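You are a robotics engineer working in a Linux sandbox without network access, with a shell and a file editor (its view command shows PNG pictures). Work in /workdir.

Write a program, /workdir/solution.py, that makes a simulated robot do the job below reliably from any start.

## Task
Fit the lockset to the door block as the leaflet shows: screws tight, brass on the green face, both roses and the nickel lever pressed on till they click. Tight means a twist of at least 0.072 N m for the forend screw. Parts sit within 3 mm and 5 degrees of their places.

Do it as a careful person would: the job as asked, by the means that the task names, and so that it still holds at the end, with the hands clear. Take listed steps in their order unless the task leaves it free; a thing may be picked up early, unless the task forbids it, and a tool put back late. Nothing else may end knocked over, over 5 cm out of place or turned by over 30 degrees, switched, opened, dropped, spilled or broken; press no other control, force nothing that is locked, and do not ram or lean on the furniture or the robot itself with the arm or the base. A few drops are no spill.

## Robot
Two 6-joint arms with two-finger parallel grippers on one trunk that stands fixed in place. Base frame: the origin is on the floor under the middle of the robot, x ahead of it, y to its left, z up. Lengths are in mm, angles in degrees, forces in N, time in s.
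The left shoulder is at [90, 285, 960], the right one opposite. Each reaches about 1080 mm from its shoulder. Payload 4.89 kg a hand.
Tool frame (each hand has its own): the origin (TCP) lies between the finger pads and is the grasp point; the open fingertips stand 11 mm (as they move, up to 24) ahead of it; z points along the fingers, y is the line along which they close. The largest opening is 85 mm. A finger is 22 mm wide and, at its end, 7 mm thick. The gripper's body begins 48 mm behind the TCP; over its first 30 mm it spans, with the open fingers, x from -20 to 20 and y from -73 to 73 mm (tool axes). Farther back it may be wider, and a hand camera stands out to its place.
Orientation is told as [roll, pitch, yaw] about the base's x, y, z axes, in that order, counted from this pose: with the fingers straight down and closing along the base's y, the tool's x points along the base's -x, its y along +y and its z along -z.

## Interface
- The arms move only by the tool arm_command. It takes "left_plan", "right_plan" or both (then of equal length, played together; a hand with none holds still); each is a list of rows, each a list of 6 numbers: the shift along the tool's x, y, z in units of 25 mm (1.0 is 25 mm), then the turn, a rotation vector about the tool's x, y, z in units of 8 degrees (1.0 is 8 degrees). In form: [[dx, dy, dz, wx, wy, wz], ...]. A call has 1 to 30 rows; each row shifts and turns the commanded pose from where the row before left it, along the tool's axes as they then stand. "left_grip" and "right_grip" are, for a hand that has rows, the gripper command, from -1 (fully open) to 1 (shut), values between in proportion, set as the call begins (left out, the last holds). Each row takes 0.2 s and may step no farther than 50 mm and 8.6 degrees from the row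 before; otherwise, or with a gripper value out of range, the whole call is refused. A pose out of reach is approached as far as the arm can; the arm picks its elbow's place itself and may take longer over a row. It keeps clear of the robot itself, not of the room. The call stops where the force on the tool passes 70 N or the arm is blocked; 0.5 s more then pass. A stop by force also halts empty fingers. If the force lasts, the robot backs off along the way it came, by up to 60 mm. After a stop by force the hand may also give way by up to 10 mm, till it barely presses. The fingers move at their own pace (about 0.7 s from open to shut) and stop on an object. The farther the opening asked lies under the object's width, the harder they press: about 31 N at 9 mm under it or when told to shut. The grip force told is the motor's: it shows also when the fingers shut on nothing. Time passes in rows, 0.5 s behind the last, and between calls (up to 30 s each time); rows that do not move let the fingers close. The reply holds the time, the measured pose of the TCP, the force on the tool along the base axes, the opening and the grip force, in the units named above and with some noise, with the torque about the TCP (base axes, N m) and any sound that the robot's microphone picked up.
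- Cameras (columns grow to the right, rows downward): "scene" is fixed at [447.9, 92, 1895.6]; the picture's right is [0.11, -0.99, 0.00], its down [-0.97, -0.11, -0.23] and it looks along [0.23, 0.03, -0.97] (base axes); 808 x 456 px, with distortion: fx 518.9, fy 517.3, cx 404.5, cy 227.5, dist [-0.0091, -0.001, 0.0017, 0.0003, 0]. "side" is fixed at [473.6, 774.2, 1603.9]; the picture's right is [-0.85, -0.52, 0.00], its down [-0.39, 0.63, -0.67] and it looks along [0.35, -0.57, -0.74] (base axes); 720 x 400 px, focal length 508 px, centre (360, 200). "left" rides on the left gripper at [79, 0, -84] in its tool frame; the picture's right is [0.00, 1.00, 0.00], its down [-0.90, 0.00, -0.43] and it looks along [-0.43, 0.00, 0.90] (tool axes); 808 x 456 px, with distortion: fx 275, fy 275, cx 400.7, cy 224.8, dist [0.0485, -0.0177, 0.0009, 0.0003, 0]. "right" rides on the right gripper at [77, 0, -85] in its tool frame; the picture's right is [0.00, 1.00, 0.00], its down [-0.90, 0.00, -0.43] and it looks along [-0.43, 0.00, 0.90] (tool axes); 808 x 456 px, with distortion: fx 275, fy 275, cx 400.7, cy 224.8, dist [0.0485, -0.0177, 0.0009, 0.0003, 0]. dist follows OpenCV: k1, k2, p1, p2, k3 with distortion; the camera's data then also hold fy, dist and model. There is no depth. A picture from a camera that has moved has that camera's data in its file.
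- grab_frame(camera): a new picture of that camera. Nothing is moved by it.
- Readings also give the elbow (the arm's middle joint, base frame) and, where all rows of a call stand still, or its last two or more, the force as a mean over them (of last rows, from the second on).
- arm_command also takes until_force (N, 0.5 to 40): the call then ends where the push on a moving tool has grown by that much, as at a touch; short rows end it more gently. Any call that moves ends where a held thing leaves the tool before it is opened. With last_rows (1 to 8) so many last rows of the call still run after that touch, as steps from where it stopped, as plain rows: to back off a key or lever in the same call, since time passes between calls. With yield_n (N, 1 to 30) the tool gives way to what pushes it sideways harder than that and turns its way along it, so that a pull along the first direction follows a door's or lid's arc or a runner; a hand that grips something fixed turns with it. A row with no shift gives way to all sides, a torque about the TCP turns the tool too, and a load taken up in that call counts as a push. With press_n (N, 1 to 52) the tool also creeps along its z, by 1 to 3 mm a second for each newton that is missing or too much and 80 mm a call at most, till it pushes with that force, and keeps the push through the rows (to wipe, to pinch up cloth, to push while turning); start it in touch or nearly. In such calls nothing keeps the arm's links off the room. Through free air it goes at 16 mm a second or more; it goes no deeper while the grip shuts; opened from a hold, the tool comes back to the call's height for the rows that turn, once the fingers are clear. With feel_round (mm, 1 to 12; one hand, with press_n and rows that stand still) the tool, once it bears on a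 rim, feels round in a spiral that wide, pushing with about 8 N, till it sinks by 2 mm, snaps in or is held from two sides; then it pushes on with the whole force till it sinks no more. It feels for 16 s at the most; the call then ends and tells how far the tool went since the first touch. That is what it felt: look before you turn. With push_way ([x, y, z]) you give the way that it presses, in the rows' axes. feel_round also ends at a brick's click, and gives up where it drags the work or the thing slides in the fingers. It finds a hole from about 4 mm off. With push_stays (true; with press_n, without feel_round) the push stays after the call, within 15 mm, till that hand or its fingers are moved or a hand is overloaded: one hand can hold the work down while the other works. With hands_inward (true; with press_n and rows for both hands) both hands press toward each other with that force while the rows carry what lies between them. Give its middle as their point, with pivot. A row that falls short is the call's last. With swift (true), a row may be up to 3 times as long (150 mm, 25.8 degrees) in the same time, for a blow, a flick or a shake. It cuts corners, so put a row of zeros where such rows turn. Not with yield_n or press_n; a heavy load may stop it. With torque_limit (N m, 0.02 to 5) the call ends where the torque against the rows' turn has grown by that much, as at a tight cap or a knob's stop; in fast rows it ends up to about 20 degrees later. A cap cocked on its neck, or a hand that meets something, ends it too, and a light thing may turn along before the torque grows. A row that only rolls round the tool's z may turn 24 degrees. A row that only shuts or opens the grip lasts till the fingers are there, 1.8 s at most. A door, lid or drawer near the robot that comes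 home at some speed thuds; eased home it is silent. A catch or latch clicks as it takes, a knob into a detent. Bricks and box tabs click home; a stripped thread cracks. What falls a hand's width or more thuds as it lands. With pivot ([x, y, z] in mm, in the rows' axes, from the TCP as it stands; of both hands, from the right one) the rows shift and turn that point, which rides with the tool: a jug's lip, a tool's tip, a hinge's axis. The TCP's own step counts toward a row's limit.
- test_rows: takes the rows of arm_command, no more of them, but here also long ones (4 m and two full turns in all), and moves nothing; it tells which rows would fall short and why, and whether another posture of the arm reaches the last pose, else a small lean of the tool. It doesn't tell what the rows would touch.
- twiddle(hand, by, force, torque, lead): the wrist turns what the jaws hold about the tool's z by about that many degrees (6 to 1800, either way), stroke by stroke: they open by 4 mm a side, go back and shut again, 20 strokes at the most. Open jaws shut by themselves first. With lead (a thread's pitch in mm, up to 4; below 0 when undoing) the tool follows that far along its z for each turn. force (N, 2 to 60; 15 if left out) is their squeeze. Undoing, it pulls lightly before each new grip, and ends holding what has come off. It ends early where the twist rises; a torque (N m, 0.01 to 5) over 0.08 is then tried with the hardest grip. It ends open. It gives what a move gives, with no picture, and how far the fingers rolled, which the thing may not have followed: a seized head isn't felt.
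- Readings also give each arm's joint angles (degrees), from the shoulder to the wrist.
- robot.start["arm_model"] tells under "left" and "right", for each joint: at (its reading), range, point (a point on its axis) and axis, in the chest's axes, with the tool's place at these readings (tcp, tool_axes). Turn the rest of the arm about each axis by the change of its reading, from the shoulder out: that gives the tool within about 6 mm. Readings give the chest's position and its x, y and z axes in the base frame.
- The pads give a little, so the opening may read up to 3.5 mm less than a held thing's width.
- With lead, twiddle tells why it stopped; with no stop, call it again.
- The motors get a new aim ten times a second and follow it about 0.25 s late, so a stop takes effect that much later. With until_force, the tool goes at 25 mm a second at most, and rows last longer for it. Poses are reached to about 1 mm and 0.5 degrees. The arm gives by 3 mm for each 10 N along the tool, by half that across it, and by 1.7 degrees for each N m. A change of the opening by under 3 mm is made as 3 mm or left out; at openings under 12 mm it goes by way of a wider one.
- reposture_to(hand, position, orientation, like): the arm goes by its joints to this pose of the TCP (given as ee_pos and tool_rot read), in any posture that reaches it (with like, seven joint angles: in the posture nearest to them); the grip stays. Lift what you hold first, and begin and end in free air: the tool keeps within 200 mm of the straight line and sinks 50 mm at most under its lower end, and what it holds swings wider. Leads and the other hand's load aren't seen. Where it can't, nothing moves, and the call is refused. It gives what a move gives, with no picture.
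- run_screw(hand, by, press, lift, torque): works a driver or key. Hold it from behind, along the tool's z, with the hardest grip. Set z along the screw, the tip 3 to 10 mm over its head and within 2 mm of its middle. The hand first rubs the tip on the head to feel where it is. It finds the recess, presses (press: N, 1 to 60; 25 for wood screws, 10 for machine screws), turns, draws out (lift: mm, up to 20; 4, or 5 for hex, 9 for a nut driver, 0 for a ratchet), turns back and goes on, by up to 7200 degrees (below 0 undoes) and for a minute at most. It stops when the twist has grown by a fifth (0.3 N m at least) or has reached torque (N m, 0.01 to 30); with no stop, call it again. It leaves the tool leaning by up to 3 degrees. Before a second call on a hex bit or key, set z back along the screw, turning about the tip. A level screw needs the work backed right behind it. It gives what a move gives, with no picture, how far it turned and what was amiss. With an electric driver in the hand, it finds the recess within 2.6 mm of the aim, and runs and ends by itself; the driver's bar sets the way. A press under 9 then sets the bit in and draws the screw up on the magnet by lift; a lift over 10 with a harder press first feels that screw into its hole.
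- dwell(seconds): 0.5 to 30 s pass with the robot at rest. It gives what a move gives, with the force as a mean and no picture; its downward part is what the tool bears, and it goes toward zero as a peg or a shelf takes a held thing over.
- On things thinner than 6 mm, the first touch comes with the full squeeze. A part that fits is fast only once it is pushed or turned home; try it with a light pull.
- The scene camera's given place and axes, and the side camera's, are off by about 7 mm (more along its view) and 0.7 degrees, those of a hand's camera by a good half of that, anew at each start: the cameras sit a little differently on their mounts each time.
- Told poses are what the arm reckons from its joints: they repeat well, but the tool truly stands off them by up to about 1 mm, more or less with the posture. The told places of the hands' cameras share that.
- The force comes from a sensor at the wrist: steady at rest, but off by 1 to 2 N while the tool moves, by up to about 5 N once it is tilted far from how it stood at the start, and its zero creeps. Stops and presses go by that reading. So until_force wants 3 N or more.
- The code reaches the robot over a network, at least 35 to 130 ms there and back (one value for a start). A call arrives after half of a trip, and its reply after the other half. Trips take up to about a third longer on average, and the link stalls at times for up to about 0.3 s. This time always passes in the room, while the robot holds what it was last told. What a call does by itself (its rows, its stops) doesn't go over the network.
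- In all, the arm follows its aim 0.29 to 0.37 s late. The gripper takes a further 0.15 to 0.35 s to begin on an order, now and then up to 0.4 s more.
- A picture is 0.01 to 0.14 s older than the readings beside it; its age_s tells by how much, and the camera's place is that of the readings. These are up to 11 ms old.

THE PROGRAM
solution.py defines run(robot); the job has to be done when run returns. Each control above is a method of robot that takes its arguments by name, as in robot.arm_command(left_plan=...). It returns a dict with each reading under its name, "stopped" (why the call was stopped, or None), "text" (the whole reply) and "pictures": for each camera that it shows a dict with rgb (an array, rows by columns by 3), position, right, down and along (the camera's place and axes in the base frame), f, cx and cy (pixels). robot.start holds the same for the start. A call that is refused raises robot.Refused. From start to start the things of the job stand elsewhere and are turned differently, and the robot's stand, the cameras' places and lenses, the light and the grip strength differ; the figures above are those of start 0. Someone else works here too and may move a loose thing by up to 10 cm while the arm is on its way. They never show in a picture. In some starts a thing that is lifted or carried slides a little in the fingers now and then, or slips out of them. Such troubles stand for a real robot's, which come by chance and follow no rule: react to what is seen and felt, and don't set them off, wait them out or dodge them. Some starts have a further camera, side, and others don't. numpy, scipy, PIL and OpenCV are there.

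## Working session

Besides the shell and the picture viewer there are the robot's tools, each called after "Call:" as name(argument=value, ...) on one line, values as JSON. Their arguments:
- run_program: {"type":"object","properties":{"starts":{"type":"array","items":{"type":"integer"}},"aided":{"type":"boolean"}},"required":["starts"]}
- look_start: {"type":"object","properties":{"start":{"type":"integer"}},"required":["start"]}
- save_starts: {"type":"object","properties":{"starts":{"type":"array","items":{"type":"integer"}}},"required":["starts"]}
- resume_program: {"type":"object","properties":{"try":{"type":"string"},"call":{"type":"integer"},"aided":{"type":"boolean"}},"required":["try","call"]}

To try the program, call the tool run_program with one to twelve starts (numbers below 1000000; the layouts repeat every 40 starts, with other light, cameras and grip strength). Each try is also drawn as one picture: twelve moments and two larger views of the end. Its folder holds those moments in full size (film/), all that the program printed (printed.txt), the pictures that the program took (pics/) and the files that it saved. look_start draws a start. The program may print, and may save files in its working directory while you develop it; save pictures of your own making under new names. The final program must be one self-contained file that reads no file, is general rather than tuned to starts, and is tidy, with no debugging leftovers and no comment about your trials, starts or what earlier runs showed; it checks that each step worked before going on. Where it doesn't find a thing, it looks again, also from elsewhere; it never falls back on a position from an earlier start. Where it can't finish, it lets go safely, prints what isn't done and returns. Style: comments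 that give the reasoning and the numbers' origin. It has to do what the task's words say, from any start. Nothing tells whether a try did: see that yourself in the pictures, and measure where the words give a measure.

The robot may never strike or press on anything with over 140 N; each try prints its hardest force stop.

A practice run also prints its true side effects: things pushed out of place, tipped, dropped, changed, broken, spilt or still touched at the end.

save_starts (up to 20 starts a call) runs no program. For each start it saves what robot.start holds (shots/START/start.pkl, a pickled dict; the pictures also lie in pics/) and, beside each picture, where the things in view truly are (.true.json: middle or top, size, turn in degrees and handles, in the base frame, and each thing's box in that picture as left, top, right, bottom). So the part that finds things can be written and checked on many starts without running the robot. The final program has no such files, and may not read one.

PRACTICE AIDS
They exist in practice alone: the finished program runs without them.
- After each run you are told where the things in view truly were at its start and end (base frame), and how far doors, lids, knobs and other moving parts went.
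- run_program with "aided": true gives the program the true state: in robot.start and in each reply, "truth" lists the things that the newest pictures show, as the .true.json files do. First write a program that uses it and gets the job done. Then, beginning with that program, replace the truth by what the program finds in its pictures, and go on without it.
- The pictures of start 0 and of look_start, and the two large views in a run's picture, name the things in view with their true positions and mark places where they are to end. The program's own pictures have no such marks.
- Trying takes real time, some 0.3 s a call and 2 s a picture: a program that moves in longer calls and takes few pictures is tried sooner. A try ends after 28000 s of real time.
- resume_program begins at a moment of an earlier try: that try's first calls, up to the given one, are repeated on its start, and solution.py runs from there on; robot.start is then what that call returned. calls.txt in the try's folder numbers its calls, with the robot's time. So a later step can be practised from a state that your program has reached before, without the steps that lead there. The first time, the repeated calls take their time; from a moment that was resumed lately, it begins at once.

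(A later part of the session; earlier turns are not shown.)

```bash
cd /workdir; cat src/p4_motion.py src/dev.py; cat src/e_g.py; cat be.sh res.sh lg tmp/ed.py
```

```text
# ---------------------------------------------------------------------------
# Moving without touching anything.
# ---------------------------------------------------------------------------

# The trunk and the beam that bears the arms, and the table as an endless slab.
FIXED = [bar((0, 0, 0), (0, 0, 1050), 400), box((-150, 180), (-500, 500), (700, 900)),
         box((250, 3000), (-3000, 3000), (0, TABLE))]
JOINT_COST = np.array([1.6, 1.6, 1.2, 0.8, 0.8, 0.5])  # about how far a degree moves things


def arm_balls(hand, joints, tool_balls):
    """Centres (for each row of joints) and radii of the balls of an arm and its hand."""
    points, tool = forward(hand, joints)
    return (np.concatenate([LINK_WEIGHTS @ points, carry(tool, tool_balls[:, :3])], 1),
            np.r_[LINK_RADII + 8, tool_balls[:, 3]])


class Space:
    """What one arm, with these balls riding on its tool, has to keep clear of."""

    def __init__(self, hand, tool_balls, solids, other=None):
        self.hand, self.tool_balls, self.solids, self.other = hand, tool_balls, Solids(solids), other

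    def clearance(self, joints, grasping=False):
        """The narrowest gap for each row of joint angles; negative where it touches.

        In a grasp the fingers are placed far more exactly than the rest, so their gaps
        then count several times over, and those of the links less than half.
        """
        centres, radii = arm_balls(self.hand, joints, self.tool_balls)
        first = 7  # the upper arm stays far from everything but the other arm
        gaps = self.solids.distance(centres[:, first:]) - radii[first:]
        riding = len(LINK_RADII)
        if grasping:
            links, fingers, _ = np.split(gaps, [riding - first, riding - first + FINGER_BALLS], axis=1)
            links[links > 0] *= 0.4
            fingers *= 10
        gap = gaps.min(1)
        own = np.linalg.norm(centres[:, riding:, None] - centres[:, None, 2:LONG_LINKS:2], axis=-1)
        gap = np.minimum(gap, (own - radii[riding:, None] - radii[2:LONG_LINKS:2]).min((1, 2)) + 10)
        if self.other is not None:
            between = cdist(centres.reshape(-1, 3), self.other[:, :3]) - self.other[:, 3]
            gap = np.minimum(gap, (between.min(1).reshape(len(centres), -1) - radii).min(1))
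        return gap

    def route(self, start, goal, known, over=None):
        """Joint angles to pass through from start to goal, or None.

        The shortest way through a cloud of postures, the known ones among them, is sought,
        and its legs are only tested when they come up.  The berth narrows toward the two
        ends as far as these themselves are hemmed in.  If over is a box, the tool stays
        in it, or as near to it as at the ends.
        """
        ends = np.array([start, goal])
        end_gap, end_tool = self.clearance(ends), forward(self.hand, ends)[1]
        over = over and Solids([over])

        def free(joints, berth):
            places = forward(self.hand, joints)[1][:, :3, 3]
            away = cdist(places, end_tool[:, :3, 3])
            clear = self.clearance(joints) >= np.minimum(berth, (end_gap - 1.5 + berth / 120 * away).min(1))
            return clear & (not over or over.distance(places) < max(0, *over.distance(end_tool[:, :3, 3]) + 10))

        def leg_free(a, b, berth):
            count = math.ceil(np.abs((b - a) * JOINT_COST).max() * 9 / berth) + 2
            return free(np.linspace(a, b, count), berth).all()

        if leg_free(start, goal, 18):
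            return ends
        rng = np.random.default_rng(0)
        lifted = joints_for(self.hand, np.array([
            shift(-inward, 0, up) @ tool @ shift(0, 0, -back) for tool in end_tool
            for up, back, inward in ((0, 50, 0), (0, 110, 0), (60, 0, 0), (60, 50, 20), (130, 0, 30),
                                     (130, 60, 60), (220, 40, 120), (60, 120, 100))]))
        for spread, berth in ((12, 18), (30, 18), (16, 10), (24, 10)):
            between = start + rng.uniform(-0.1, 1.1, (150, 6)) * (goal - start) + rng.normal(0, spread, (150, 6))
            by_the_ends = np.repeat(ends, 30, 0) + rng.normal(0, spread / 2, (60, 6))
            nodes = np.r_[known, lifted, between - [0, 10, 0, 0, 0, 0], by_the_ends]
            nodes = nodes[leeway(nodes) > 0]
            nodes = np.r_[ends, nodes[free(nodes, berth)]]
            cost = cdist(nodes * JOINT_COST, nodes * JOINT_COST) + 3
            tested = set()
            for _ in range(400):
                length, before = dijkstra(cost, indices=0, return_predecessors=True)
                if not np.isfinite(length[1]):
                    break
                path = [1]
                while path[0]:
                    path.insert(0, before[path[0]])
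                for a, b in zip(path, path[1:]):
                    if (a, b) not in tested and not leg_free(nodes[a], nodes[b], berth):
                        cost[a, b] = cost[b, a] = 0
                        break
                    tested.add((a, b))
                else:
                    return nodes[path]
        return None


class Arms:
    """The robot's controls, in poses."""

    def __init__(self, robot):
        self.robot, self.now = robot, robot.start
        self.snaps = 0    # how many snaps have been heard so far

    def call(self, control, **arguments):
        try:
            reply = getattr(self.robot, control)(**arguments)
        except self.robot.Refused as refusal:
            raise Trouble(f"the robot refused {control}: {refusal}") from refusal
        self.now = {**self.now, **reply}
        self.snaps += any(sound in str(reply.get("heard")) for sound in ("snap", "click"))
        return reply

    def tool(self, hand):
        pose = shift(self.now[hand + "_ee_pos"])
        pose[:3, :3] = Rotation.from_euler("xyz", self.now[hand + "_tool_rot"], degrees=True).as_matrix() @ TOOL_DOWN
        return pose

    def joints(self, hand):
        return np.delete(np.array(self.now[hand + "_joint angles"], float), 2)

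    def opening(self, hand):
        return self.now[hand + "_opening"]

    def play(self, hand, poses, opening=None, still=1, start=None, **options):
        """Send the tool through these poses, one row each.  Returns why it stopped, or None.

        Rows count from the commanded pose: start tells that pose where a load holds the tool off it.
        """
        poses = [self.tool(hand) if start is None else start, *poses]
        rows = [(step_of(inv(a) @ b) / [25, 25, 25, 8, 8, 8]).tolist() for a, b in zip(poses, poses[1:])]
        rows += [[0.0] * 6] * still
        if opening is not None:
            options[hand + "_grip"] = float(np.clip(1 - 2 * opening / 85, -1, 1))
        for first in range(0, len(rows), 30):
            reply = self.call("arm_command", **{hand + "_plan": rows[first:first + 30]}, **options)
            if reply["stopped"] or "out of reach" in reply["text"]:
                return reply["stopped"] or "out of reach"
        return None

    def grip(self, hand, opening):
        self.play(hand, [], opening)
        return self.opening(hand)

    def straight(self, hand, pose, step=20.0, **options):
        distance, angle = apart(self.tool(hand), pose)
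        count = max(1, math.ceil(distance / step), math.ceil(angle / 6))
        return self.play(hand, line(self.tool(hand), pose, count), **options)

    def settle(self, hand, pose, point=None, **options):
        """Go to a pose as exactly as can be.  Returns why the hand stopped, or None.

        The tool stands on a grid of about 1.1 mm and half a degree.  So a small error is
        only corrected in part, lest it hop to and fro; and what is left, square to the
        z axis of the pose point (in the tool's axes), is taken out there by a slight turn.
        """
        stopped = self.straight(hand, pose, 5.0, still=2, **options)
        for _ in range(3):
            if not stopped and apart(self.tool(hand), pose)[0] > 0.8:
                stopped = self.play(hand, line(self.tool(hand), pose, 5)[2:3], still=2, **options)
        for _ in range(2 * (point is not None)):
            error = carry(inv(self.tool(hand) @ point), (pose @ point)[:3, 3])[:2]
            if not stopped and np.linalg.norm(error) > 0.25:
                swing = np.cross(point[:3, 3], point[:3, :2].T) * math.pi / 180
                degrees = swing.T @ np.linalg.solve(swing @ swing.T + 0.02 * np.eye(2), error)
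                stopped = self.play(hand, [self.tool(hand) @ pose_of(np.r_[0 * Z, degrees])], still=2, **options)
        return stopped

    def press(self, hand, way, force, rows=8, **options):
        """Press along a way, given in the base frame."""
        return self.play(hand, [], still=rows, press_n=force, push_way=(way @ self.tool(hand)[:3, :3]).tolist(), **options)

    def follow(self, hand, path, opening=None):
        """Go through these joint angles, in rows as long as the robot takes them.

        The arm follows late, and would cut the corners if it did not pause at each.
        """
        poses = []
        start = joints_for(hand, self.tool(hand))
        for a, b in zip([start, *path[1:-1]], path[1:]):
            count = max(1, math.ceil(np.abs(b - a).max() / 8))
            while True:
                leg = forward(hand, np.linspace(a, b, count + 1))[1]
                steps = np.array([apart(p, q) for p, q in zip(leg, leg[1:])])
                excess = (steps / [45, 8]).max()
                if excess <= 1:
                    break
                count = math.ceil(count * excess)
            poses += [*leg[1:], leg[-1], leg[-1]]
        return self.play(hand, poses, opening, still=0)


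# ---- DEV ----
import pickle,time,traceback
np.set_printoptions(precision=1,suppress=True,linewidth=250)
CEN={'brass lever':(45.5,0,-15.5),'nickel lever':(45.5,0,27.75),'thumbturn cylinder':(0,0,-9),'mortise lock':(0,0,-30.3),'forend screw':(0,0,-12),'brass rose':(0,0,5),'nickel rose':(0,0,5),'leaflet':(96,0,0),'tool block':(42,0,159),'slotted block':(0,0,22),'drilled block':(0,0,9)}
GRIP=[]; LOG=open('log.txt','w'); DEPTH=[0]; B=[None]
def log(*a): print(f"{B[0].calls:4d} {B[0].now['time']:6.0f}",' '*DEPTH[0]+' '.join(str(x) for x in a),file=LOG,flush=True)
def short(x):
    if isinstance(x,Part): return x.name
    if isinstance(x,np.ndarray) and x.shape==(4,4): return str(x[:3,3])
    if isinstance(x,Grasp): return f'G(w{x.width:.0f} z{x.pose[:3,2].round(2).tolist()} f{int(x.fits)})'
    if isinstance(x,Fit): return f'Fit({x.pose[:3,3]} {x.share:.2f} n{x.count})'
    if isinstance(x,(float,np.floating)): return f'{x:.1f}'
    if isinstance(x,Picture): return f'pic{x.n}{x.hand[0]}'
    if isinstance(x,(list,tuple)): return '['+' '.join(short(y) for y in x[:4])+']'
    if isinstance(x,np.ndarray) and x.size>6: return 'arr'
    return str(x)
_fit=fit; FITS=[]
def fit(shape,pose,pictures,spread,others=(),axes=None):
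    f=_fit(shape,pose,pictures,spread,others,axes); FITS.append((f,pose,shape,pictures,spread,list(others),axes)); del FITS[:-20]; return f
class Dev(Fitter):
    calls=0; npic=0
    def __init__(s,robot):
        B[0]=s; s.truths={}; s.shots=[]; s.cases=[]; super().__init__(robot)
    def call(s,control,**a):
        s.calls+=1
        try: r=super().call(control,**a)
        except Trouble as e:
            h=a.get('hand') or ('left' if 'left_plan' in a else 'right'); log('!! SLIP?',h,s.tool(h)[:3,3],'door',carry(inv(s.door),s.tool(h)[:3,3]),s.now.get('stopped'),s.now.get('heard'),[l[:40] for l in s.now['text'].split('\n') if 'row' in l],len(a.get(h+'_plan',[]))); raise
        finally:
            for t in s.now.get('truth',[]) if control=='grab_frame' else []:
                L=s.truths.setdefault(t['name'],[])
                if t['name']!='forend screw': L.clear()
                L[:]=[t]+[u for u in L if np.linalg.norm(np.subtract(t['centre'],u['centre']))>3]
        if control!='grab_frame':
            keys=('time','left_','right_','chest','left j','right j','pictures','truth')
            ex=' | '.join(l for l in r['text'].split('\n') if not l.startswith(keys))
            ex=ex.replace('the force on the tool changed by as much as was asked; the commanded pose now lies on the row\'s line, as far along as the tool got','TOUCH')
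            h=a.get('hand') or ('left' if 'left_plan' in a else 'right')
            GRIP.append(r[h+'_grip_force'])
            if ex.strip() or 'press_n' in a: log('*',h[0],s.tool(h)[:3,3],'F',r[h+'_contact_force'],'T',r[h+'_ft_torque'][2],'op',s.opening(h),ex[:330])
        return r
    def snap(s,h):
        p=super().snap(h); p.n=s.npic; s.npic+=1
        shot=dict(s.now['pictures'][h]); shot['rgb']=cv2.imencode('.png',shot['rgb'])[1]
        s.shots.append((h,shot,[(x.pose,x.size,x.corner) for x in p.robot_solids])); return p
    def err(s,part,pose):
        n='forend screw' if part.shape is SCREW else part.name; m='electric cross screwdriver' if n=='tool block' else n
        if pose is None or n not in CEN or not s.truths.get(m): return ''
        c=carry(pose,CEN[n]); return 'E'+str(min((c-t['centre'] for t in s.truths[m]),key=np.linalg.norm))
    def state(s):
        return dict(door=s.door,mounts=s.mounts,lenses=s.lenses,glare=s.glare,unknown=s.unknown,block_was=s.block_was,parts=[(p.pose,p.fitted,p.fast,p.lost_at) for p in s.parts+s.furniture])
    def dump(s): pickle.dump(dict(shots=s.shots,cases=s.cases,state=s.state(),truths=s.truths),open('dump.pkl','wb'))
def wrap(name):
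    f=getattr(Fitter,name)
    def g(s,*a,**k):
        part=next((x for x in a if isinstance(x,Part)),None); quiet=name in ('remeasure','stayed','gauge','register','refit','push','ratchet','feel_head','chain','seek','grip')
        if name=='fit_part' and not any(s.held(h) for h in HANDS): pickle.dump(s.state(),open(f'state{s.calls}.pkl','wb'))
        if not quiet: log('>',name,*[short(x) for x in a])
        DEPTH[0]+=1
        try: r=f(s,*a,**k)
        except Trouble as e: log('!',name,e); raise
        finally: DEPTH[0]-=1
        if name in ('gauge','register','refit','inspect'):
            F,pose,shape,pics,spread,others,axes=FITS[-1] if FITS else (None,)*7
            if F is not None: s.cases.append(dict(kind=name,part=part.name,pose=pose,fit=F.pose,share=F.share,pics=[(p.n,p.pose) for p in pics],spread=spread,axes=axes,others=[(x.pose,x.size,x.corner) for x in others],shape=([(x.pose,x.size,x.corner) for x in shape.solids],[(x.pose,x.size,x.corner) for x in shape.marks])))
            c=f'c{len(s.cases)-1}'
            if name=='refit': log('refit',part.name,c,short(a[1]),short(r),s.err(part,r.pose))
            elif name=='register': log('reg',c,short(a[0]),f'{F.share:.2f} n{F.count}',step_of(inv(axes)@r@axes))
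            elif name=='gauge': log('gauge',c,short(a[1]),f'{F.share:.2f} n{F.count} step',step_of(inv(pose)@F.pose),'rel',step_of(inv(min(s.homes(part),key=lambda H:apart(H,F.pose)[1]))@F.pose),s.err(part,F.pose))
            else: log('inspect',c,short(r),f'{F.share:.2f} n{F.count}',s.err(part,part.pose),[t['centre'] for t in s.truths.get(part.name,[])])
        elif name=='seek': log('seek',part.name,len(a[1]),short(part.pose),s.err(part,part.pose))
        elif name=='remeasure': log('remeasure',short(a[1]),short(a[2]),short(r),'tilt',short(np.degrees(np.arccos(np.clip(r.pose[2,2],-1,1)))),s.err(part,r.pose))
        elif name=='ratchet':
            T=s.robot.grab_frame(camera=a[0]).get('truth',[]); s.calls+=1; log(name,*[short(x) for x in a[2:]],'=',r,'g',max(GRIP[-6:]),[t['yaw'] for t in T if 'forend screw' in t['name'] and np.linalg.norm(np.subtract(t['centre'],a[1][:3,3]))<60])
        elif name=='chain': log('chain',short(r[0]),''.join(x[0][0] for x in r[1] or []))
        elif quiet: log(name,*[short(x) for x in a],'=',short(r))
        return r
    setattr(Dev,name,g)
_settle=Fitter.settle
def settle(s,h,pose,point=None,**o):
    r=_settle(s,h,pose,point,**o); log('settle',step_of(inv(pose@(np.eye(4) if point is None else point))@s.tool(h)@(np.eye(4) if point is None else point)),r); return r
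Dev.settle=settle
for n in 'survey seek remeasure stayed find refit register gauge inspect take put lay_down hand_over aim push insert press_on press_home ratchet feel_head tighten fasten slide clear_way put_back fit_part chain grip'.split(): wrap(n)
_centre=Fitter.centre; DR=[]
def centre(s,h,seat,op):
    b=s.tool(h); _centre(s,h,seat,op); DR.append((op,carry(inv(b),s.tool(h)[:3,3]).round(1).tolist(),(s.tool(h)[:3,3]-seat[:3,3]).round(1).tolist(),s.now[h+'_contact_force'])); log('grip c',*DR[-1],seat[:2,3])
Dev.centre=centre
_cand=candidates
def candidates(shape,*a,**k):
    r=_cand(shape,*a,**k); log('cand',[f'{f.share:.2f}@{carry(f.pose,shape.middle)[:2].round()}' for f in r[:4]]); return r
STATE=None; CALL0=0
def run(robot):
    b=Dev(robot) if STATE is None else None; t=time.process_time()
    try:
        if STATE is not None:
            st=pickle.loads(STATE); robot.start.setdefault('pictures',{}); b=Dev(robot); b.calls+=CALL0
            for p,v in zip(b.parts+b.furniture,st.pop('parts')): p.pose,p.fitted,p.fast,p.lost_at=v
            b.__dict__.update(st); b.survey=lambda:None; fp=b.fit_part; done=[p for p in b.parts if p.fitted and p.fast]
            b.fit_part=lambda p: None if p in done else fp(p)
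        left=b.work(); print('LEFT',left,'time',b.now['time'],'calls',b.calls,'pics',b.npic,'cpu',round(time.process_time()-t))
        if b.truths:
            b.call('grab_frame',camera='scene'); bad=[]
            for p in b.parts:
                e=b.err(p,b.door@p.home); v=np.array([float(x) for x in e[2:-1].split()]) if e else np.ones(3)*99
                if np.linalg.norm(v)>2.9: bad.append(p.name+e)
            print('OFF',bad,'grip',max(GRIP,default=0))
    except Exception: print(traceback.format_exc())
    b.dump()

np.set_printoptions(precision=1,suppress=True,linewidth=200)
def run(robot):
    b=Arms(robot); h='right'; T=b.tool(h)
    F=lambda: np.array(b.now['right_contact_force'])
    H=np.array([752.7,-20.3,903.4])
    def at(a,depth,lean,x=7): return frame(H-depth*Z,-Z,-X)@turn(Z,a)@turn(Y,-lean)@shift(-x,0,-fingertip(8.8))
    b.straight(h,shift(0,0,8)@T); b.settle(h,at(0,-5,0,0),opening=0)
    for k in range(3):
        b.straight(h,at(0,4,0,0),2,until_force=4); print('head',carry(b.tool(h),(0,0,fingertip(0)))[2].round(2),F()); H[2]=carry(b.tool(h),(0,0,fingertip(0)))[2]; b.settle(h,at(0,-5,0,0))
    b.grip(h,14)
    for k in range(3):
        b.straight(h,at(0,8,0,0),2,until_force=4); print('door',(H[2]-carry(b.tool(h),(0,0,fingertip(14)))[2]).round(2),F()); b.settle(h,at(0,-1,0,0))
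    for lean in (0,1,2,3,4,5,6,7,8):
        for depth in (1.7,2.8):
            b.straight(h,at(-10,-1,lean)); b.settle(h,at(-10,depth,lean))
            T=b.tool(h); tip=fingertip(8.8); d=H[2]-carry(T,(7,0,tip))[2]; low=H[2]-carry(T,[(11*a,14*c,tip) for a,c in CORNERS])[:,2].min(); f0=F()
            if low>3.5: continue
            op=b.grip(h,0); f1=F(); dz=b.tool(h)[2,3]-T[2,3]
            P=[at(a,depth,lean) for a in (-5,0,5,10)]; b.play(h,P,start=at(-10,depth,lean),still=3)
            print(f'lean {lean} d {d:.2f} low {low:.2f} x {carry(inv(T),H)[0]:.1f} F0 {f0[2]:.1f} | op {op} Fz {f1[2]:.1f} dz {dz:.1f} | T',b.now['right_ft_torque'][2],'op',b.opening(h),F(),'dz',(b.tool(h)[2,3]-T[2,3]).round(1))
            b.grip(h,14); b.straight(h,shift(0,0,4)@b.tool(h))
cd /workdir/src; cat p?_*.py $1 > ../solution.py
#!/bin/sh
# res.sh RUN CALL : build solution.py that resumes at that state
cd /workdir; sh be.sh dev.py
python - "$1" "$2" <<'P'
import sys,glob
b=open(glob.glob(f'/workdir/runs/{sys.argv[1]}*/state{sys.argv[2]}.pkl')[0],'rb').read()
s=open('/workdir/solution.py').read().replace('STATE=None; CALL0=0',f'STATE={b!r}; CALL0={sys.argv[2]}')
open('/workdir/solution.py','w').write(s)
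P
#!/bin/sh
# lg RUN_startK [from] [to] : log without the routine lines
awk -v a=${2:-0} -v b=${3:-99999} '$1>=a && $1<=b' /workdir/runs/$1/log.txt | grep -v -E ' (cand|settle|reg |grip |> clear_way|> aim|> fasten|> inspect|> press_home)' | sed -E 's/ +/ /g; s/stopped in row [0-9]+ \((left|right) hand\): //; s/forend //; s/\[ /[/g' | cut -c1-${W:-170}
import re,os
os.chdir('/workdir/src')
def sub(f,a,b,n=1):
    s=open(f).read(); assert s.count(a)>=1,(f,a); open(f,'w').write(s.replace(a,b) if n==0 else s.replace(a,b,n))
def body(f,name,new):
    s=open(f).read(); m=re.search(r'^    def '+name+r'\(.*?(?=^    def |^    @|^\S|\Z)',s,re.S|re.M); assert m,name
    tail=re.search(r'\n*\Z',m.group(0)).group(0)
    open(f,'w').write(s[:m.start()]+(new.strip('\n')+tail if new else '')+s[m.end():])
P0,P1,P2,P3,P4,P5,P6,P7='p0_math.py p1_arm.py p2_parts.py p3_vision.py p4_motion.py p5_plan.py p6_eyes.py p7_job.py'.split()
```

```bash
cd /workdir; cat src/p2_parts.py
```

```text
# ---------------------------------------------------------------------------
# The things.  Sizes were measured in close pictures from the hand cameras.
# The door's axes: origin in the middle of its upper edge, x along that edge
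# from the cylinder's hole toward the spindle's, y out of the green face, z up.
# Every part's axes are laid so that it goes home along its own -z.
# ---------------------------------------------------------------------------

TABLE = 720.0
DOOR_HEIGHT = 180.0
FACE = 22.1                    # half the door's thickness
SPINDLE = np.array([30.0, 0.0, -57.0])
OVAL = np.array([-27.0, 0.0, -57.0])
SCREW_HOLES = (68.0, -68.0)
PLATE, ROSE_HEIGHT = 6.4, 10.0  # how far a rose's base plate and the rose stand off the door


class Shape:
    """Solids, flat marks on them (holes, painted lines), and how many turns about z change nothing."""

    def __init__(self, solids, marks=(), turns=1):
        self.solids, self.marks = solids, list(marks)
        self.twins = np.array([turn(Z, 360 * k / turns) for k in range(turns)])
        self.balls = np.concatenate([s.balls() for s in solids])
        self.middle = np.average([s.pose[:3, 3] for s in solids], 0, [s.size.prod() for s in solids])
        self.radius = np.linalg.norm(self.balls[:, :3] - self.middle, axis=1).max() + 5

    def at(self, pose):
        return [s.at(pose) for s in self.solids]


def mark(middle, out, length, width, rounded=False):
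    return Solid(frame(middle, out, X), (length, width, 0), rounded * width / 2)


DOOR = Shape(
    [box((-120, 120), (-FACE, FACE), (-112, 0)), box((-85, 85), (-FACE, FACE), (-169, -112)),
     box((-110, 110), (-60, 60), (-180, -169)), bar(SPINDLE - (FACE + PLATE) * Y, SPINDLE + (FACE + PLATE) * Y, 43.2),
     box((55.5, 82.5), (-45, 45), (-169, -131.4)), box((-82.5, -55.5), (-45, 45), (-169, -131.4))],
    [mark((0, 0, 0), Z, 160.8, 22.8), mark((0, 0, -3.2), Z, 108.6, 14.2), mark((0, 14.1, 0), Z, 240, 0)]
    + [mark((x, 0, -3.2), Z, 4.3, 4.3, True) for x in SCREW_HOLES]
    + [mark(OVAL + FACE * out, out, 31.2, 18.1, True) for out in (Y, -Y)]
    + [mark(SPINDLE + (FACE + PLATE) * out, out, 13, 13, True) for out in (Y, -Y)])
LOCK = Shape([box((-80, 80), (-11, 11), (-2.6, 0)), box((-54, 54), (-6.5, 6.5), (-78.5, -2.6)),
              box((-44, -12), (-4.7, 4.7), (0, 18)), box((20.2, 39.6), (-5.8, 5.8), (0, 12.5))],
             [mark((x, 0, 0), Z, 5.4, 5.4, True) for x in SCREW_HOLES]
             + [mark(OVAL + 6.5 * out, out, 31.2, 18.1, True) for out in (Y, -Y)]
             + [mark(SPINDLE + 6.5 * out, out, 19, 19, True) for out in (Y, -Y)])
SCREW = Shape([bar((0, 0, -4.5), (0, 0, 0), 8), bar((0, 0, -24), (0, 0, -4.5), 4.5)], [mark((0, 0, 0), Z, 5.3, 5.3, True)])
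ROSE = Shape([bar((0, 0, 0), (0, 0, ROSE_HEIGHT), 51.6)],
             [mark((0, 0, ROSE_HEIGHT), Z, 12.1, 12.1, True), mark((0, 0, 0), -Z, 45, 45, True)], turns=24)
CYLINDER = Shape([box((-14.8, 14.8), (-8.3, 8.3), (-46, 0), 8.3), box((-19.3, 19.3), (-12.7, 12.7), (0, 3.5), 12.7),
                  bar((0, 0, 3.5), (0, 0, 11), 10.7), box((-13, 13), (-5, 5), (11, 27))], turns=2)
NICKEL_LEVER = Shape([bar((-8.8, 0, 46), (99.8, 0, 46), 18.7), bar((0, 0, 0), (0, 0, 46), 18)],
                     [mark((0, 0, 0), -Z, 8.6, 8.6)])
BRASS_LEVER = Shape(NICKEL_LEVER.solids + [box((-4, 4), (-4, 4), (-86.3, 0))])

# What else stands on the table, each with its origin on the table top.
LOCK_IN_BLOCK = shift(0, 0, 90.8)
SLOTTED_BLOCK = Shape([box((-75, 75), (-30, 30), (0, 43.6))], turns=2)
LOADED_BLOCK = Shape(SLOTTED_BLOCK.solids + LOCK.at(LOCK_IN_BLOCK), [m.at(LOCK_IN_BLOCK) for m in LOCK.marks])
DRILLED_BLOCK = Shape([box((-75, 75), (-28, 28), (0, 18))], turns=2)
TOOL_BLOCK = Shape([box((-95, 95), (-35, 35), (0, 70)), box((21, 63), (-21, 21), (100, 226), 6),
                    bar((-42, 0, 100), (-42, 0, 196), 30)])
# The two drivers in it spin at a touch, so they are given more room; the electric one's way bar stands out at its sides.
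DRIVERS = Shape([bar((42, 0, 70), (42, 0, 230), 62), box((34, 50), (-39, 39), (98, 118)), bar((-42, 0, 70), (-42, 0, 200), 40)])
LEAFLET = Shape([box((0, 300), (-210, 210), (-2, 0)).at(shift(0, 0, 5.5) @ turn(Y, -60)), box((5, 193), (-210, 210), (0, 1))])

# The door's clamp is screwed to the table, so the table and the wall behind it are known with the door.
TABLE_CORNER, TABLE_SIZE = shift(-200, -650, -DOOR_HEIGHT), (560, 1300)  # less the strip by the wall
LEAFLET_PATCH = shift(120, -150, -DOOR_HEIGHT), (385, 790)               # it stands behind the door, facing it
FLOOR = box((-1000, -197), (-1500, 1500), (-182, -180))                  # the speckled floor shows through here
# The strip by the wall is not searched, and is kept clear of, 10 cm high, whatever may lie there.
WALL = [box((520, 700), (-3000, 3000), (-900, 1500)), box((360, 520), (-650, 650), (-DOOR_HEIGHT, -80))]


def resting(shape, axis, degrees):
    """The pose in which a shape, tipped so far, lies on a table at height 0."""
    pose = turn(axis, degrees)
    low = min((s.pose[2, 3] - np.abs(s.pose[2, :3]) @ (s.size / 2 - s.corner * (X + Y))
               - s.corner * np.linalg.norm(s.pose[2, :2])) for s in shape.at(pose))
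    return shift(0, 0, -low) @ pose


SCREW_LYING = resting(SCREW, Y, -83.5)   # on the rim of its head and on its tip


class Grasp:
    """A way to hold a part: the tool's pose in the part's axes, and the part's width there."""

    def __init__(self, pose, width, fits=True, spare=12, cost=0.0, lift=45.0):
        """fits tells whether the part can be put home so; spare is how much wider the fingers open.

        lift is how far it is raised straight up at first: the lock stands 32 mm deep in its block.
        """
        self.pose, self.width, self.opening = pose, width, min(width + spare, 85)
        self.fits, self.cost, self.lift, self.failed = fits, cost, lift, False

    def but(self, pose):
        """This grasp as it has turned out."""
        grasp = copy.copy(self)
        grasp.pose = pose
        return grasp


def pinch(point, closing, approach, tilt, depth, width, cost=0.0, **more):
    """The grasp in which the pads meet a part at point, and reach depth past it along approach.

    Tilted about the closing line, they do so with one corner, and the point lies
    as far inside the pad's end as inside its side.
    """
    sine, cosine = abs(math.sin(math.radians(tilt))), math.cos(math.radians(tilt))
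    inside = min(depth / (sine + cosine), 11) if tilt else 11
    ahead = (depth - inside * sine) / cosine
    return Grasp(frame(point, approach, np.cross(closing, approach)) @ turn(Y, tilt)
                 @ shift(np.sign(tilt) * (11 - inside), 0, ahead - fingertip(width)), width,
                 cost=cost + abs(tilt) / 40, **more)


class Part:
    """A loose thing: its shape, the ways to hold it, its place on the door, and where it is now."""

    def __init__(self, name, shape, brass, rests, grasps=(), home=None, stroke=0.0, short=0.0, nips=()):
        """rests are the ways it can lie, the likeliest first.  nips are further grasps, to get it out of a corner.

        brass tells its colour where that is needed to know it, and is None elsewhere.
        At stroke from its home it is still some 4 mm clear of the hole's rim.  A light
        push leaves it short of home by so much: the rest takes a snap, or the thread.
        """
        self.name, self.shape, self.brass, self.rests = name, shape, brass, rests
        self.home, self.stroke, self.short = home, stroke, short
        own = Solids(shape.solids)

        def leaves_room(grasp):
            return all((own.distance(carry(grasp.pose @ shift(0, 0, -back), balls[:, :3])) > balls[:, 3] - 0.6).all()
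                       for back, balls in [(0, hand_balls(grasp.width + 2))]
                       + [(back, hand_balls(grasp.opening)) for back in (0, 15, 30)])

        self.grasps, self.nips = list(filter(leaves_room, grasps)), list(filter(leaves_room, nips))
        self.pose = None              # where it lies or sits, in the base frame, if that is known
        self.hand = self.grasp = None  # while it is held
        self.lost_at = None           # where it was last known to be, once it is missed
        self.misses = []              # where the fingers found nothing to hold
        self.fitted = False           # it sits in the door, though perhaps not yet home
        self.fast = not short         # it has snapped or been tightened, if it has to
        self.fitters = HANDS

    def same(self, a, b):
        """Whether it would lie at about the same place at these two poses."""
        return np.linalg.norm(carry(a, self.shape.middle) - carry(b, self.shape.middle)) < 0.3 * self.shape.radius + 4

    def credit(self, seen):
        """How far a fit is to be believed: less where the fingers have come up empty before."""
        return seen.share - 0.08 * sum(self.same(seen.pose, miss) for miss in self.misses)

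    def lose(self, pose):
        self.lost_at = carry(pose, self.shape.middle)
        self.pose = self.hand = self.grasp = None
        self.fitted, self.fast = False, not self.short


def lock_grasps():
    grasps = [pinch((-24, 0, 9), side * Y, -Z, tilt, 7.5, 10, spare=10)
              for side in (-1, 1) for tilt in (-35, -20, 0, 20, 35)]
    # Lying flat, it can only be taken across its whole height, between the two bolts.
    grasps += [pinch((4, 0, -39.2), a * Z, b * Y, tilt, 5, 78.5, fits=False)
               for a, b in itertools.product((-1, 1), repeat=2) for tilt in (-40, -20, 0, 20, 40)]
    return grasps


def screw_grasps():
    """Across the head, which lies near the pads' edge so that most of the shank stands free."""
    return [Grasp(frame((0, 0, -2), -X, side * Z) @ turn(Y, side * lean)
                  @ shift(side * aside, 0, depth - fingertip(8.8)), 8.8, spare=8, cost=(side < 0) + abs(lean) / 20)
            for side in (1, -1) for lean, aside, depth in ((-6.5, 6, 3.3), (-14, 3, 1.5), (5, 6, 2.4))]


def screw_nips():
    """Where it lies hemmed in, a leaning hand can nip it from any side and carry it to a better place."""
    down = SCREW_LYING[:3, :3].T @ -Z
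    return [pinch((0, 0, -11), closing, down, tilt, 2.4, 26 * abs(closing[2]) + 8.8 * abs(closing[1]),
                  spare=6, fits=False, cost=3 * abs(closing[2]), lift=14)
            for closing in (turn(down, askew)[:3, 1] for askew in range(0, 360, 4))
            for tilt in (-56, -50, -44, -38, -32, -20, 0, 20, 32, 38, 44, 50, 56)]


def cylinder_grasps():
    tilts = (-70, -55, -40, -25, -12, 0, 12, 25, 40, 55, 70)
    grasps = [pinch((0, 0, 22), X, -Z, tilt, 10, 28.3) for tilt in tilts]
    grasps += [pinch((0, 0, 21), Y, -Z, tilt, 9, 10, cost=2) for tilt in tilts]
    return grasps + [pinch((0, 0, -24), closing, side * approach, tilt, 7, width, fits=False)
                     for closing, approach, width in ((X, Y, 29.6), (Y, X, 16.6))
                     for side in (-1, 1) for tilt in (-40, -20, 0, 20, 40)]


def lever_grasps():
    # Flat on the corner, the pads square the lever up and push right behind its neck.
    grasps = [pinch((0, 0, 40), side * Y, turn(Y, angle)[:3, 0], 0, 14, 18.7, spare=16)
              for side in (-1, 1) for angle in (-18, 0, 20, 40, 60, 80)]
    # By the neck alone, the hand may lean along the door.
    grasps += [pinch((0, 0, 24), side * turn(Z, angle)[:3, 1], turn(Z, angle)[:3, 0], 0, 10, 18, cost=3)
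               for side in (-1, 1) for angle in (-40, -22, 22, 40)]
    for a, b in itertools.product((-1, 1), repeat=2):
        grasps += [pinch((0, 0, 22), a * X, b * Y, tilt, 8, 18, fits=False) for tilt in (-30, 0, 30)]
        grasps += [pinch((along, 0, 46), a * closing, b * approach, tilt, 8, 18.7, fits=False)
                   for along in (40, 65) for closing, approach in ((Z, Y), (Y, Z))
                   for tilt in (-45, -25, 0, 25, 45)]
    return grasps


def nips_round(points, axis, widths, depth):
    """Grasps from all round an axis, at these points on it.  widths are those across the axis, the larger one first."""
    grasps = []
    for point, roll, tilt in itertools.product(points, range(0, 360, 20), (-50, -25, 0, 25, 50)):
        closing, approach = (frame(0 * Z, axis, X + Z) @ turn(Z, roll))[:3, :2].T
        width = widths[1] + (widths[0] - widths[1]) * abs(math.cos(math.radians(roll)))
        grasps += [pinch(point, side * closing, approach, tilt, depth, width, fits=False, spare=10, lift=20)
                   for side in (-1, 1)]
    return grasps


def lock_nips():
    """By the faces of the case, from below and from its ends."""
    ways = [((x, 0, -66), Z) for x in (-40, 0, 40)] + [((-42 * end, 0, z), end * X) for end in (-1, 1) for z in (-25, -62)]
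    return [pinch(point, side * Y, approach, tilt, 16, 13, fits=False)
            for point, approach in ways for side in (-1, 1) for tilt in (-50, -25, 0, 25, 50)]


def make_parts():
    """The parts, in the order in which the leaflet fits them."""
    def on_face(place, side, height, x):
        return frame(place + side * (FACE + height) * Y, side * Y, x)

    def rose(name, side):
        # The fingertips stay 3.5 mm off the rose's back, or they meet the door before it snaps.
        grasps = [pinch((0, 0, 7), Y, -Z, tilt, 3.5, 51.6) for tilt in (-50, -35, -20, 0, 20, 35, 50)]
        grasps += [pinch((0, 0, 5), X, Z, tilt, 3.5, 51.6, fits=False) for tilt in (-40, -20, 0, 20, 40)]
        nips = [pinch((0, 0, 5), Y, side * X, tilt, 6, 51.6, fits=False) for side in (-1, 1) for tilt in (-30, -15, 0, 15, 30)]
        return Part(name, ROSE, side > 0, [resting(ROSE, X, 0), resting(ROSE, X, 180)], grasps,
                    on_face(SPINDLE, side, 0, Z), 11, 2.0, nips)

    def lever(name, side, shape, stroke, short):
        return Part(name, shape, side > 0, [resting(shape, X, -90), resting(shape, X, 90)], lever_grasps(),
                    on_face(SPINDLE, side, ROSE_HEIGHT, -Z), stroke, short,
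                    nips_round([(30, 0, 46), (55, 0, 46), (80, 0, 46)], X, (18.7, 18.7), 6)
                    + nips_round([(0, 0, 18)], Z, (18, 18), 6))

    return [
        Part("mortise lock", LOCK, None, [resting(LOCK, X, tip) for tip in (86.6, -86.6, 0)],
             lock_grasps(), shift(0, 0, -0.5), 83, nips=lock_nips()),
        *[Part(name + " forend screw", SCREW, True, [SCREW_LYING], screw_grasps(), shift(x, 0, 3.5), 23.5, 10.0,
               screw_nips())
          for name, x in zip(("far", "near"), SCREW_HOLES)],
        rose("nickel rose", -1),
        Part("thumbturn cylinder", CYLINDER, None, [resting(CYLINDER, X, 0), resting(CYLINDER, X, 84.5)],
             cylinder_grasps(), on_face(OVAL, -1, 0, X), 50, nips=nips_round([(0, 0, -20), (0, 0, -34)], Z, (29.6, 16.6), 6)),
        rose("brass rose", 1),
        lever("brass lever", 1, BRASS_LEVER, 91, 0.0),
        lever("nickel lever", -1, NICKEL_LEVER, 27, 2.4)]


def make_furniture():
    """What else is on the table, the tallest first."""
    across = [pinch((x, 0, 34), Y, -Z, tilt, 12, 60) for x in (-55, -28, 0, 28, 55) for tilt in (-35, -15, 0, 15, 35)]
    return [Part("leaflet", LEAFLET, None, [np.eye(4)]), Part("tool block", TOOL_BLOCK, None, [np.eye(4)]),
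            Part("slotted block", SLOTTED_BLOCK, None, [np.eye(4)], across),
            Part("drilled block", DRILLED_BLOCK, None, [np.eye(4)])]
```

```bash
cd /workdir; cat src/p5_plan.py
```

```text
# ---------------------------------------------------------------------------
# Choosing hands and grasps.  A pose's "ease" is the smaller of the degrees left
# to a joint's end and a like figure for the gap to the nearest obstacle.
# ---------------------------------------------------------------------------

EASY = 22.0       # more ease than this is no better
NO_WAY = -99.0
BACK = 40.0       # how far behind a grasp the straight approach begins
AHEAD = 10.0      # how far before its stroke a part is brought to the door
OVER_TABLE = box((-130, 300), (-560, 560), (-DOOR_HEIGHT, 170))   # in the door's axes
PARKED = {hand: frame((430, side * 520, 1090), -Z, -X) for hand, side in zip(HANDS, (1, -1))}


def yawed(degrees):
    return Rotation.from_rotvec(np.outer(degrees, Z), degrees=True)


def gaps(shape, poses, solids):
    """How far a shape keeps from these solids at each of these poses."""
    balls = shape.balls[::1 + len(shape.balls) // 60]
    return (Solids(solids).distance(carry(poses, balls[:, :3])) - balls[:, 3]).min(-1)


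class Cell(Arms):
    """The arms among the things on the table."""

    def __init__(self, robot):
        super().__init__(robot)
        self.parts, self.furniture = make_parts(), make_furniture()
        self.door = None
        self.backing = None       # the hand that is pressing on something, and must stay
        self.unknown = 275.0      # how high the things stand that have not been found yet
        self.trails = {hand: self.joints(hand)[None] for hand in HANDS}   # the postures that each arm has come through
        self.rng = np.random.default_rng(1)

    def call(self, control, **arguments):
        """Any call may show that a hand has lost what it held: its fingers have then closed further."""
        reply = super().call(control, **arguments)
        for hand in HANDS:
            part = self.held(hand)
            if part and self.opening(hand) < (part.grasp.width - 4 if "left the tool" in str(reply["stopped"]) else 1.5):
                part.lose(self.where(part))
                raise Trouble(f"the {part.name} has slipped out of the {hand} hand")
        return reply

    def held(self, hand):
        return next((part for part in self.parts + self.furniture if part.hand == hand), None)

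    def busy(self, hand):
        return hand == self.backing or self.held(hand) is not None

    def where(self, part):
        return self.tool(part.hand) @ inv(part.grasp.pose) if part.hand else part.pose

    def things(self, but=None):
        """The solids of the door and of all that is known to be on the table or in a hand."""
        solids = [] if but is DOOR else DOOR.at(self.door @ shift(0, 0, -1))  # the forend lies sunk in it
        for part in self.parts + self.furniture:
            if part is not but and self.where(part) is not None and not (but is DOOR and part.fitted):
                solids += part.shape.at(self.where(part))
        return solids

    def solids(self, but=None):
        """Everything that stands still.  What is not fast to the door counts 1.5 mm larger all round."""
        solids = list(FIXED)
        if self.unknown:
            solids.append(box((450, 1600), (-1200, 1200), (TABLE, TABLE + self.unknown)))
        if self.door is not None:
            solids += DOOR.at(self.door) + [s.at(self.door) for s in WALL]
        for part in self.parts + self.furniture:
            if part is not but and part.pose is not None:
                solids += [s.grown(0 if part.fitted else 1.5) for s in part.shape.at(part.pose)]
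                solids += DRIVERS.at(part.pose) * (part.shape is TOOL_BLOCK)
        return solids

    def riding(self, hand, opening=None):
        """The balls of a hand and of what it holds, in the tool's axes."""
        balls, part = hand_balls(self.opening(hand) if opening is None else opening), self.held(hand)
        if part:
            own = part.shape.balls
            balls = np.r_[balls, np.c_[carry(inv(part.grasp.pose), own[:, :3]), own[:, 3]]]
        return balls

    def bulk(self, hand, tool=None):
        """The balls of a whole arm, in the base frame: as it stands, or with its tool at this pose."""
        centres, radii = arm_balls(hand, self.joints(hand) if tool is None else joints_for(hand, tool), self.riding(hand))
        return np.c_[centres[0], radii]

    def move(self, hand, tool, opening=None):
        """Take a hand to a pose by a free way; the other one makes room if it can and must."""
        goal, other = joints_for(hand, tool), OTHER[hand]
        if leeway(goal) < -2:
            raise NoWay(f"a pose is out of the {hand} arm's reach")
        balls = self.riding(hand)
        if opening is not None:
            balls = np.r_[balls, hand_balls(opening)[:FINGER_BALLS + 12]]
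        while True:
            space = Space(hand, balls, self.solids(), self.bulk(other))
            # A part is carried low, and well inside the table's edge, wherever there is such a way.
            limits = [OVER_TABLE.at(self.door), None] if self.held(hand) else [None]
            paths = (space.route(self.joints(hand), goal, self.trails[hand], over)
                     for over in limits if space.clearance(goal)[0] > -7)
            path = next((path for path in paths if path is not None), None)
            if path is not None:
                break
            if self.busy(other) or self.parked(other) or tool is PARKED[hand]:
                raise NoWay(f"there is no free way for the {hand} hand")
            self.move(other, PARKED[other])
        self.trails[hand] = np.r_[self.trails[hand][-12:], path[1:]]
        stopped = self.follow(hand, path, opening)
        if stopped:
            raise Trouble(f"the {hand} hand was stopped on its way: {stopped}")

    def parked(self, hand):
        return apart(self.tool(hand), PARKED[hand])[0] < 30

    def park(self, hand):
        """Take a hand out of the way, if it is free to go."""
        if not self.parked(hand) and not self.busy(hand):
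            self.move(hand, PARKED[hand])

    def ease(self, hand, ways, opening, solids, other=None):
        """The ease of each of many ways; a way is a row of tool poses that are passed in turn."""
        joints = joints_for(hand, ways)
        ease = np.minimum(leeway(joints).min(1), EASY)
        ease[np.nan_to_num(np.abs(np.diff(joints, axis=1))).max((1, 2), initial=0) > 40] = NO_WAY
        space = Space(hand, hand_balls(opening), solids, other) if ease.max() > 0 else None
        for k in range(ways.shape[1]):
            left = np.flatnonzero(ease > 0)
            if len(left):
                gap = space.clearance(joints[left, k], grasping=True)
                ease[left] = np.minimum(ease[left], 6 + 2 * gap)
        return np.where(ease > 0, ease, NO_WAY)

    def pick_ease(self, hand, grasp, poses, solids):
        """The ease of taking a part in this grasp from each of these poses."""
        tools = poses @ grasp.pose
        ways = np.stack([tools @ shift(0, 0, -BACK), tools @ shift(0, 0, -BACK / 2), tools,
                         shift(0, 0, grasp.lift) @ tools], 1)
        return self.ease(hand, ways, grasp.opening, solids)

    def homes(self, part):
        """The poses at which a part is equally at home; a screw may go in turned any way, as a rose may."""
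        return self.door @ part.home @ (ROSE if part.shape is SCREW else part.shape).twins

    def fit_ease(self, hand, part, grasp, solids):
        """The ease of putting a held part home, for each of its twin poses there."""
        homes = self.homes(part)
        tools = [homes @ shift(0, 0, out) @ grasp.pose for out in np.linspace(part.stroke + AHEAD, part.short + 3, 3)]
        ways = np.stack(tools + [tools[-1] @ shift(0, 0, -BACK)], 1)
        return self.ease(hand, ways, grasp.opening, solids)

    def meeting(self, part, hands, grasps, solids):
        """The best pose at which a part may pass from a giver to a taker, with its ease.

        It is sought low over the table and well inside its edge, in case the part should fall.
        """
        places = np.random.default_rng(1).uniform((-150, -450, -120), (150, 450, 170), (4000, 3))
        poses = self.door @ poses_at(places, Rotation.random(len(places), random_state=1)) @ shift(-part.shape.middle)
        risk = 0.03 * (places[:, 2] + 120) + 0.06 * np.maximum(-70 - places[:, 0], 0)
        ways = [np.stack([poses @ g.pose, poses @ g.pose @ shift(0, 0, -BACK)], 1) for g in grasps]
        ease = np.minimum(np.min([leeway(joints_for(hand, way)).min(1) for hand, way in zip(hands, ways)], 0), EASY)
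        best = [k for k in np.argsort(risk - ease)[:100] if ease[k] > 0]
        if not best:
            return NO_WAY, None
        ease = np.min([self.ease(hand, way[best], g.opening, solids) for hand, way, g in zip(hands, ways, grasps)], 0)
        ease[gaps(part.shape, poses[best], solids) < 30] = NO_WAY
        for k, its_ease in sorted(zip(best, ease), key=lambda pair: risk[pair[0]] - pair[1])[:8]:
            bulks = [arm_balls(hand, joints_for(hand, way[k]), hand_balls(g.opening)) for hand, way, g in zip(hands, ways, grasps)]
            links = len(LINK_RADII)
            between = min((cdist(a[0][0, :links], b[0][back]) - a[1][:links, None] - b[1]).min()
                          for a, b in (bulks, bulks[::-1]) for back in (0, 1))
            if its_ease > 0 and between > 8:
                return its_ease - risk[k] / 2, poses[k]
        return NO_WAY, None

    @staticmethod
    @functools.cache
    def agree(a, b):
        """Whether two hands can hold a part in these grasps at once, and come and go."""
        for me, it in ((a, b), (b, a)):
            still, moving = hand_balls(it.width), hand_balls(me.opening)
            for back in (0, BACK / 2, BACK):
                between = cdist(carry(me.pose @ shift(0, 0, -back), moving[:, :3]), carry(it.pose, still[:, :3]))
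                if (between - moving[:, 3:] - still[:, 3]).min() < 3:
                    return False
        return True

    def picks(self, part, grasps, pose, solids):
        """For each hand and grasp that can take a part lying at pose: the ease, and the best twin of that pose."""
        picks, poses = {}, pose @ part.shape.twins
        for hand, grasp in itertools.product(HANDS, grasps):
            ease = self.pick_ease(hand, grasp, poses, solids)
            if ease.max() > 0:
                picks[hand, grasp] = ease.max(), poses[ease.argmax()]
        return picks

    def chain(self, part, pose=None):
        """The best row of (hand, grasp, pose) steps that ends in a grasp fit to put the part home.

        The first step takes it from where it lies, or would lie at pose, or else tells how
        it is held; each further one is a handover.  Returns the chain's worth, and the chain.
        """
        solids, grasps = self.solids(but=part), list(part.grasps)
        if part.hand and pose is None:
            first = {(part.hand, part.grasp): (EASY, self.where(part))}
            grasps.append(part.grasp)
        else:
            first = self.picks(part, grasps, part.pose if pose is None else pose, solids)
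        last = {(hand, grasp): self.fit_ease(hand, part, grasp, solids).max()
                for hand in part.fitters for grasp in grasps if grasp.fits}
        last = {step: ease for step, ease in last.items() if ease > 0}

        # Each handover is a chance to drop the part, and costs about half of all the ease there is.
        chains = [((a,), min(first[a][0], last[a])) for a in first if a in last]
        if max([ease for _, ease in chains], default=0) < EASY / 2 and part.shape is not SCREW:
            for a, c in itertools.product(first, last):
                ease = min(first[a][0], last[c])
                if c[1] is part.grasp:
                    continue
                if a[0] != c[0]:
                    chains += [((a, c), ease)] * self.agree(a[1], c[1])
                else:
                    chains += [((a, (OTHER[a[0]], b), c), ease) for b in part.grasps
                               if self.agree(a[1], b) and self.agree(b, c[1])]

        def worth(steps, ease):
            return ease - 10 * (len(steps) - 1) - sum(grasp.cost for _, grasp in steps)

        best, met = (-math.inf, None), {}
        for steps, ease in sorted(chains, key=lambda chain: -worth(*chain)):
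            if worth(steps, ease) <= best[0] + 2 or (len(met) > 25 and best[1]) or len(met) > 150:
                break
            poses = [first[steps[0]][1]]
            for a, b in zip(steps, steps[1:]):
                if ease > 0 and (a, b) not in met:
                    met[a, b] = self.meeting(part, (a[0], b[0]), (a[1], b[1]), solids)
                if ease > 0:
                    ease = min(ease, met[a, b][0])
                    poses.append(met[a, b][1])
            if ease > 0 and worth(steps, ease) > best[0]:
                best = worth(steps, ease), [(*step, pose) for step, pose in zip(steps, poses)]
        return best

    def places(self, part):
        """Free poses on the table at which a held part can be laid down, the easiest first."""
        count, solids = 1500, self.solids(but=part)
        spots = self.rng.uniform((-130, -420, -DOOR_HEIGHT), (150, 420, -DOOR_HEIGHT), (count, 3))
        poses = (self.door @ poses_at(spots, yawed(self.rng.uniform(0, 360, count))) @ self.rng.choice(part.rests, count)
                 @ self.rng.choice(part.shape.twins, count))
        room = gaps(part.shape, poses, self.things(but=part))
        poses, room = poses[room > 30], room[room > 30]
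        # It may hang askew, so that the fingers meet the table first; it is then let go a little above it.
        for above in (6, 12, 20):
            ease = self.pick_ease(part.hand, part.grasp, shift(0, 0, above) @ poses, solids)
            if ease.max() > 0:
                break
        return [poses[k] for k in np.argsort(-ease - np.minimum(room, 100) / 10) if ease[k] > 0]

    def presses(self, part, hand):
        """The easiest way for a hand to press a fitted part toward the door with its fingertips.

        Returns the ease, the tool's pose as it touches, and the fingers' opening.
        """
        if part.shape is ROSE:
            height, opening, rolls = ROSE_HEIGHT, 22, np.arange(0, 360, 15)   # on both sides of the hole
        elif part.shape is LOCK:
            height, opening, rolls = 0, 0, (0, 180)                           # between the bolts
        else:
            height, opening = 27 if part.shape is CYLINDER else 55.4, 0       # on the knob, or across the handle
            rolls = 0, 20, 40, 140, 160, 180, 200, 220, 320, 340
        grasps = [pinch((0, 0, height), turn(Z, roll)[:3, 1], -Z, tilt, 0, opening)
                  for roll in rolls for tilt in (-70, -58, -45, -30, -15, 0, 15, 30, 45, 58, 70)]
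        touches = self.door @ part.home @ np.array([grasp.pose for grasp in grasps])
        ways = np.stack([shift(part.pose[:3, 2] * out) @ touches for out in (2, 20, 38)], 1)
        other = self.bulk(OTHER[hand]) if self.busy(OTHER[hand]) else None
        ease = self.ease(hand, ways, opening, self.solids(but=part), other)
        best = (ease - [2 * grasp.cost for grasp in grasps]).argmax()
        return ease[best], touches[best], opening

    def shove(self, part, goals, cost):
        """The best way to slide a thing over the table to one of these poses: hand, tool pose and goal."""
        solids, things = self.solids(but=part), self.things(but=part)
        # It need not keep farther from the others than it is now.
        least = min(gaps(part.shape, part.pose[None], things)[0] - 1.5, 6)
        free = [k for k in np.argsort(cost)[:600] if gaps(part.shape, line(part.pose, goals[k], 5), things).min() > least]
        free = free[:15] + free[15::1 + len(free) // 50]
        best = -math.inf, None
        for hand, grasp, twin in itertools.product(HANDS, part.grasps, part.shape.twins) if free else ():
            ease = self.pick_ease(hand, grasp, (part.pose @ twin)[None], solids)[0]
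            if ease > 0:
                ease = np.minimum(ease, self.pick_ease(hand, grasp, goals[free] @ twin, solids))
                worth = np.where(ease > 0, np.minimum(ease, 14) - grasp.cost - cost[free], -np.inf)
                if worth.max() > best[0]:
                    best = worth.max(), (hand, grasp, twin, goals[free[worth.argmax()]])
        if best[1] is None:
            raise NoWay(f"the {part.name} cannot be slid")
        return best[1]

    def sweep(self, part):
        """The solids that a part passes through on its way home."""
        return [s for out in np.arange(0, part.stroke + AHEAD + 8, 8) for s in part.shape.at(self.door @ part.home @ shift(0, 0, out))]

    def near(self, pose, most, count):
        """Many poses on the table round this one, and how far off each is: a degree counts as a millimetre."""
        steps = yawed(self.rng.uniform(0, 360, count)).apply(np.outer(self.rng.uniform(0, most, count), X))
        yaws = self.rng.uniform(-20, 20, count) * self.rng.uniform(0, 1, count)
        return shift(pose[:3, 3]) @ poses_at(steps, yawed(yaws)) @ shift(-pose[:3, 3]) @ pose, np.linalg.norm(steps, axis=1) + np.abs(yaws)
```

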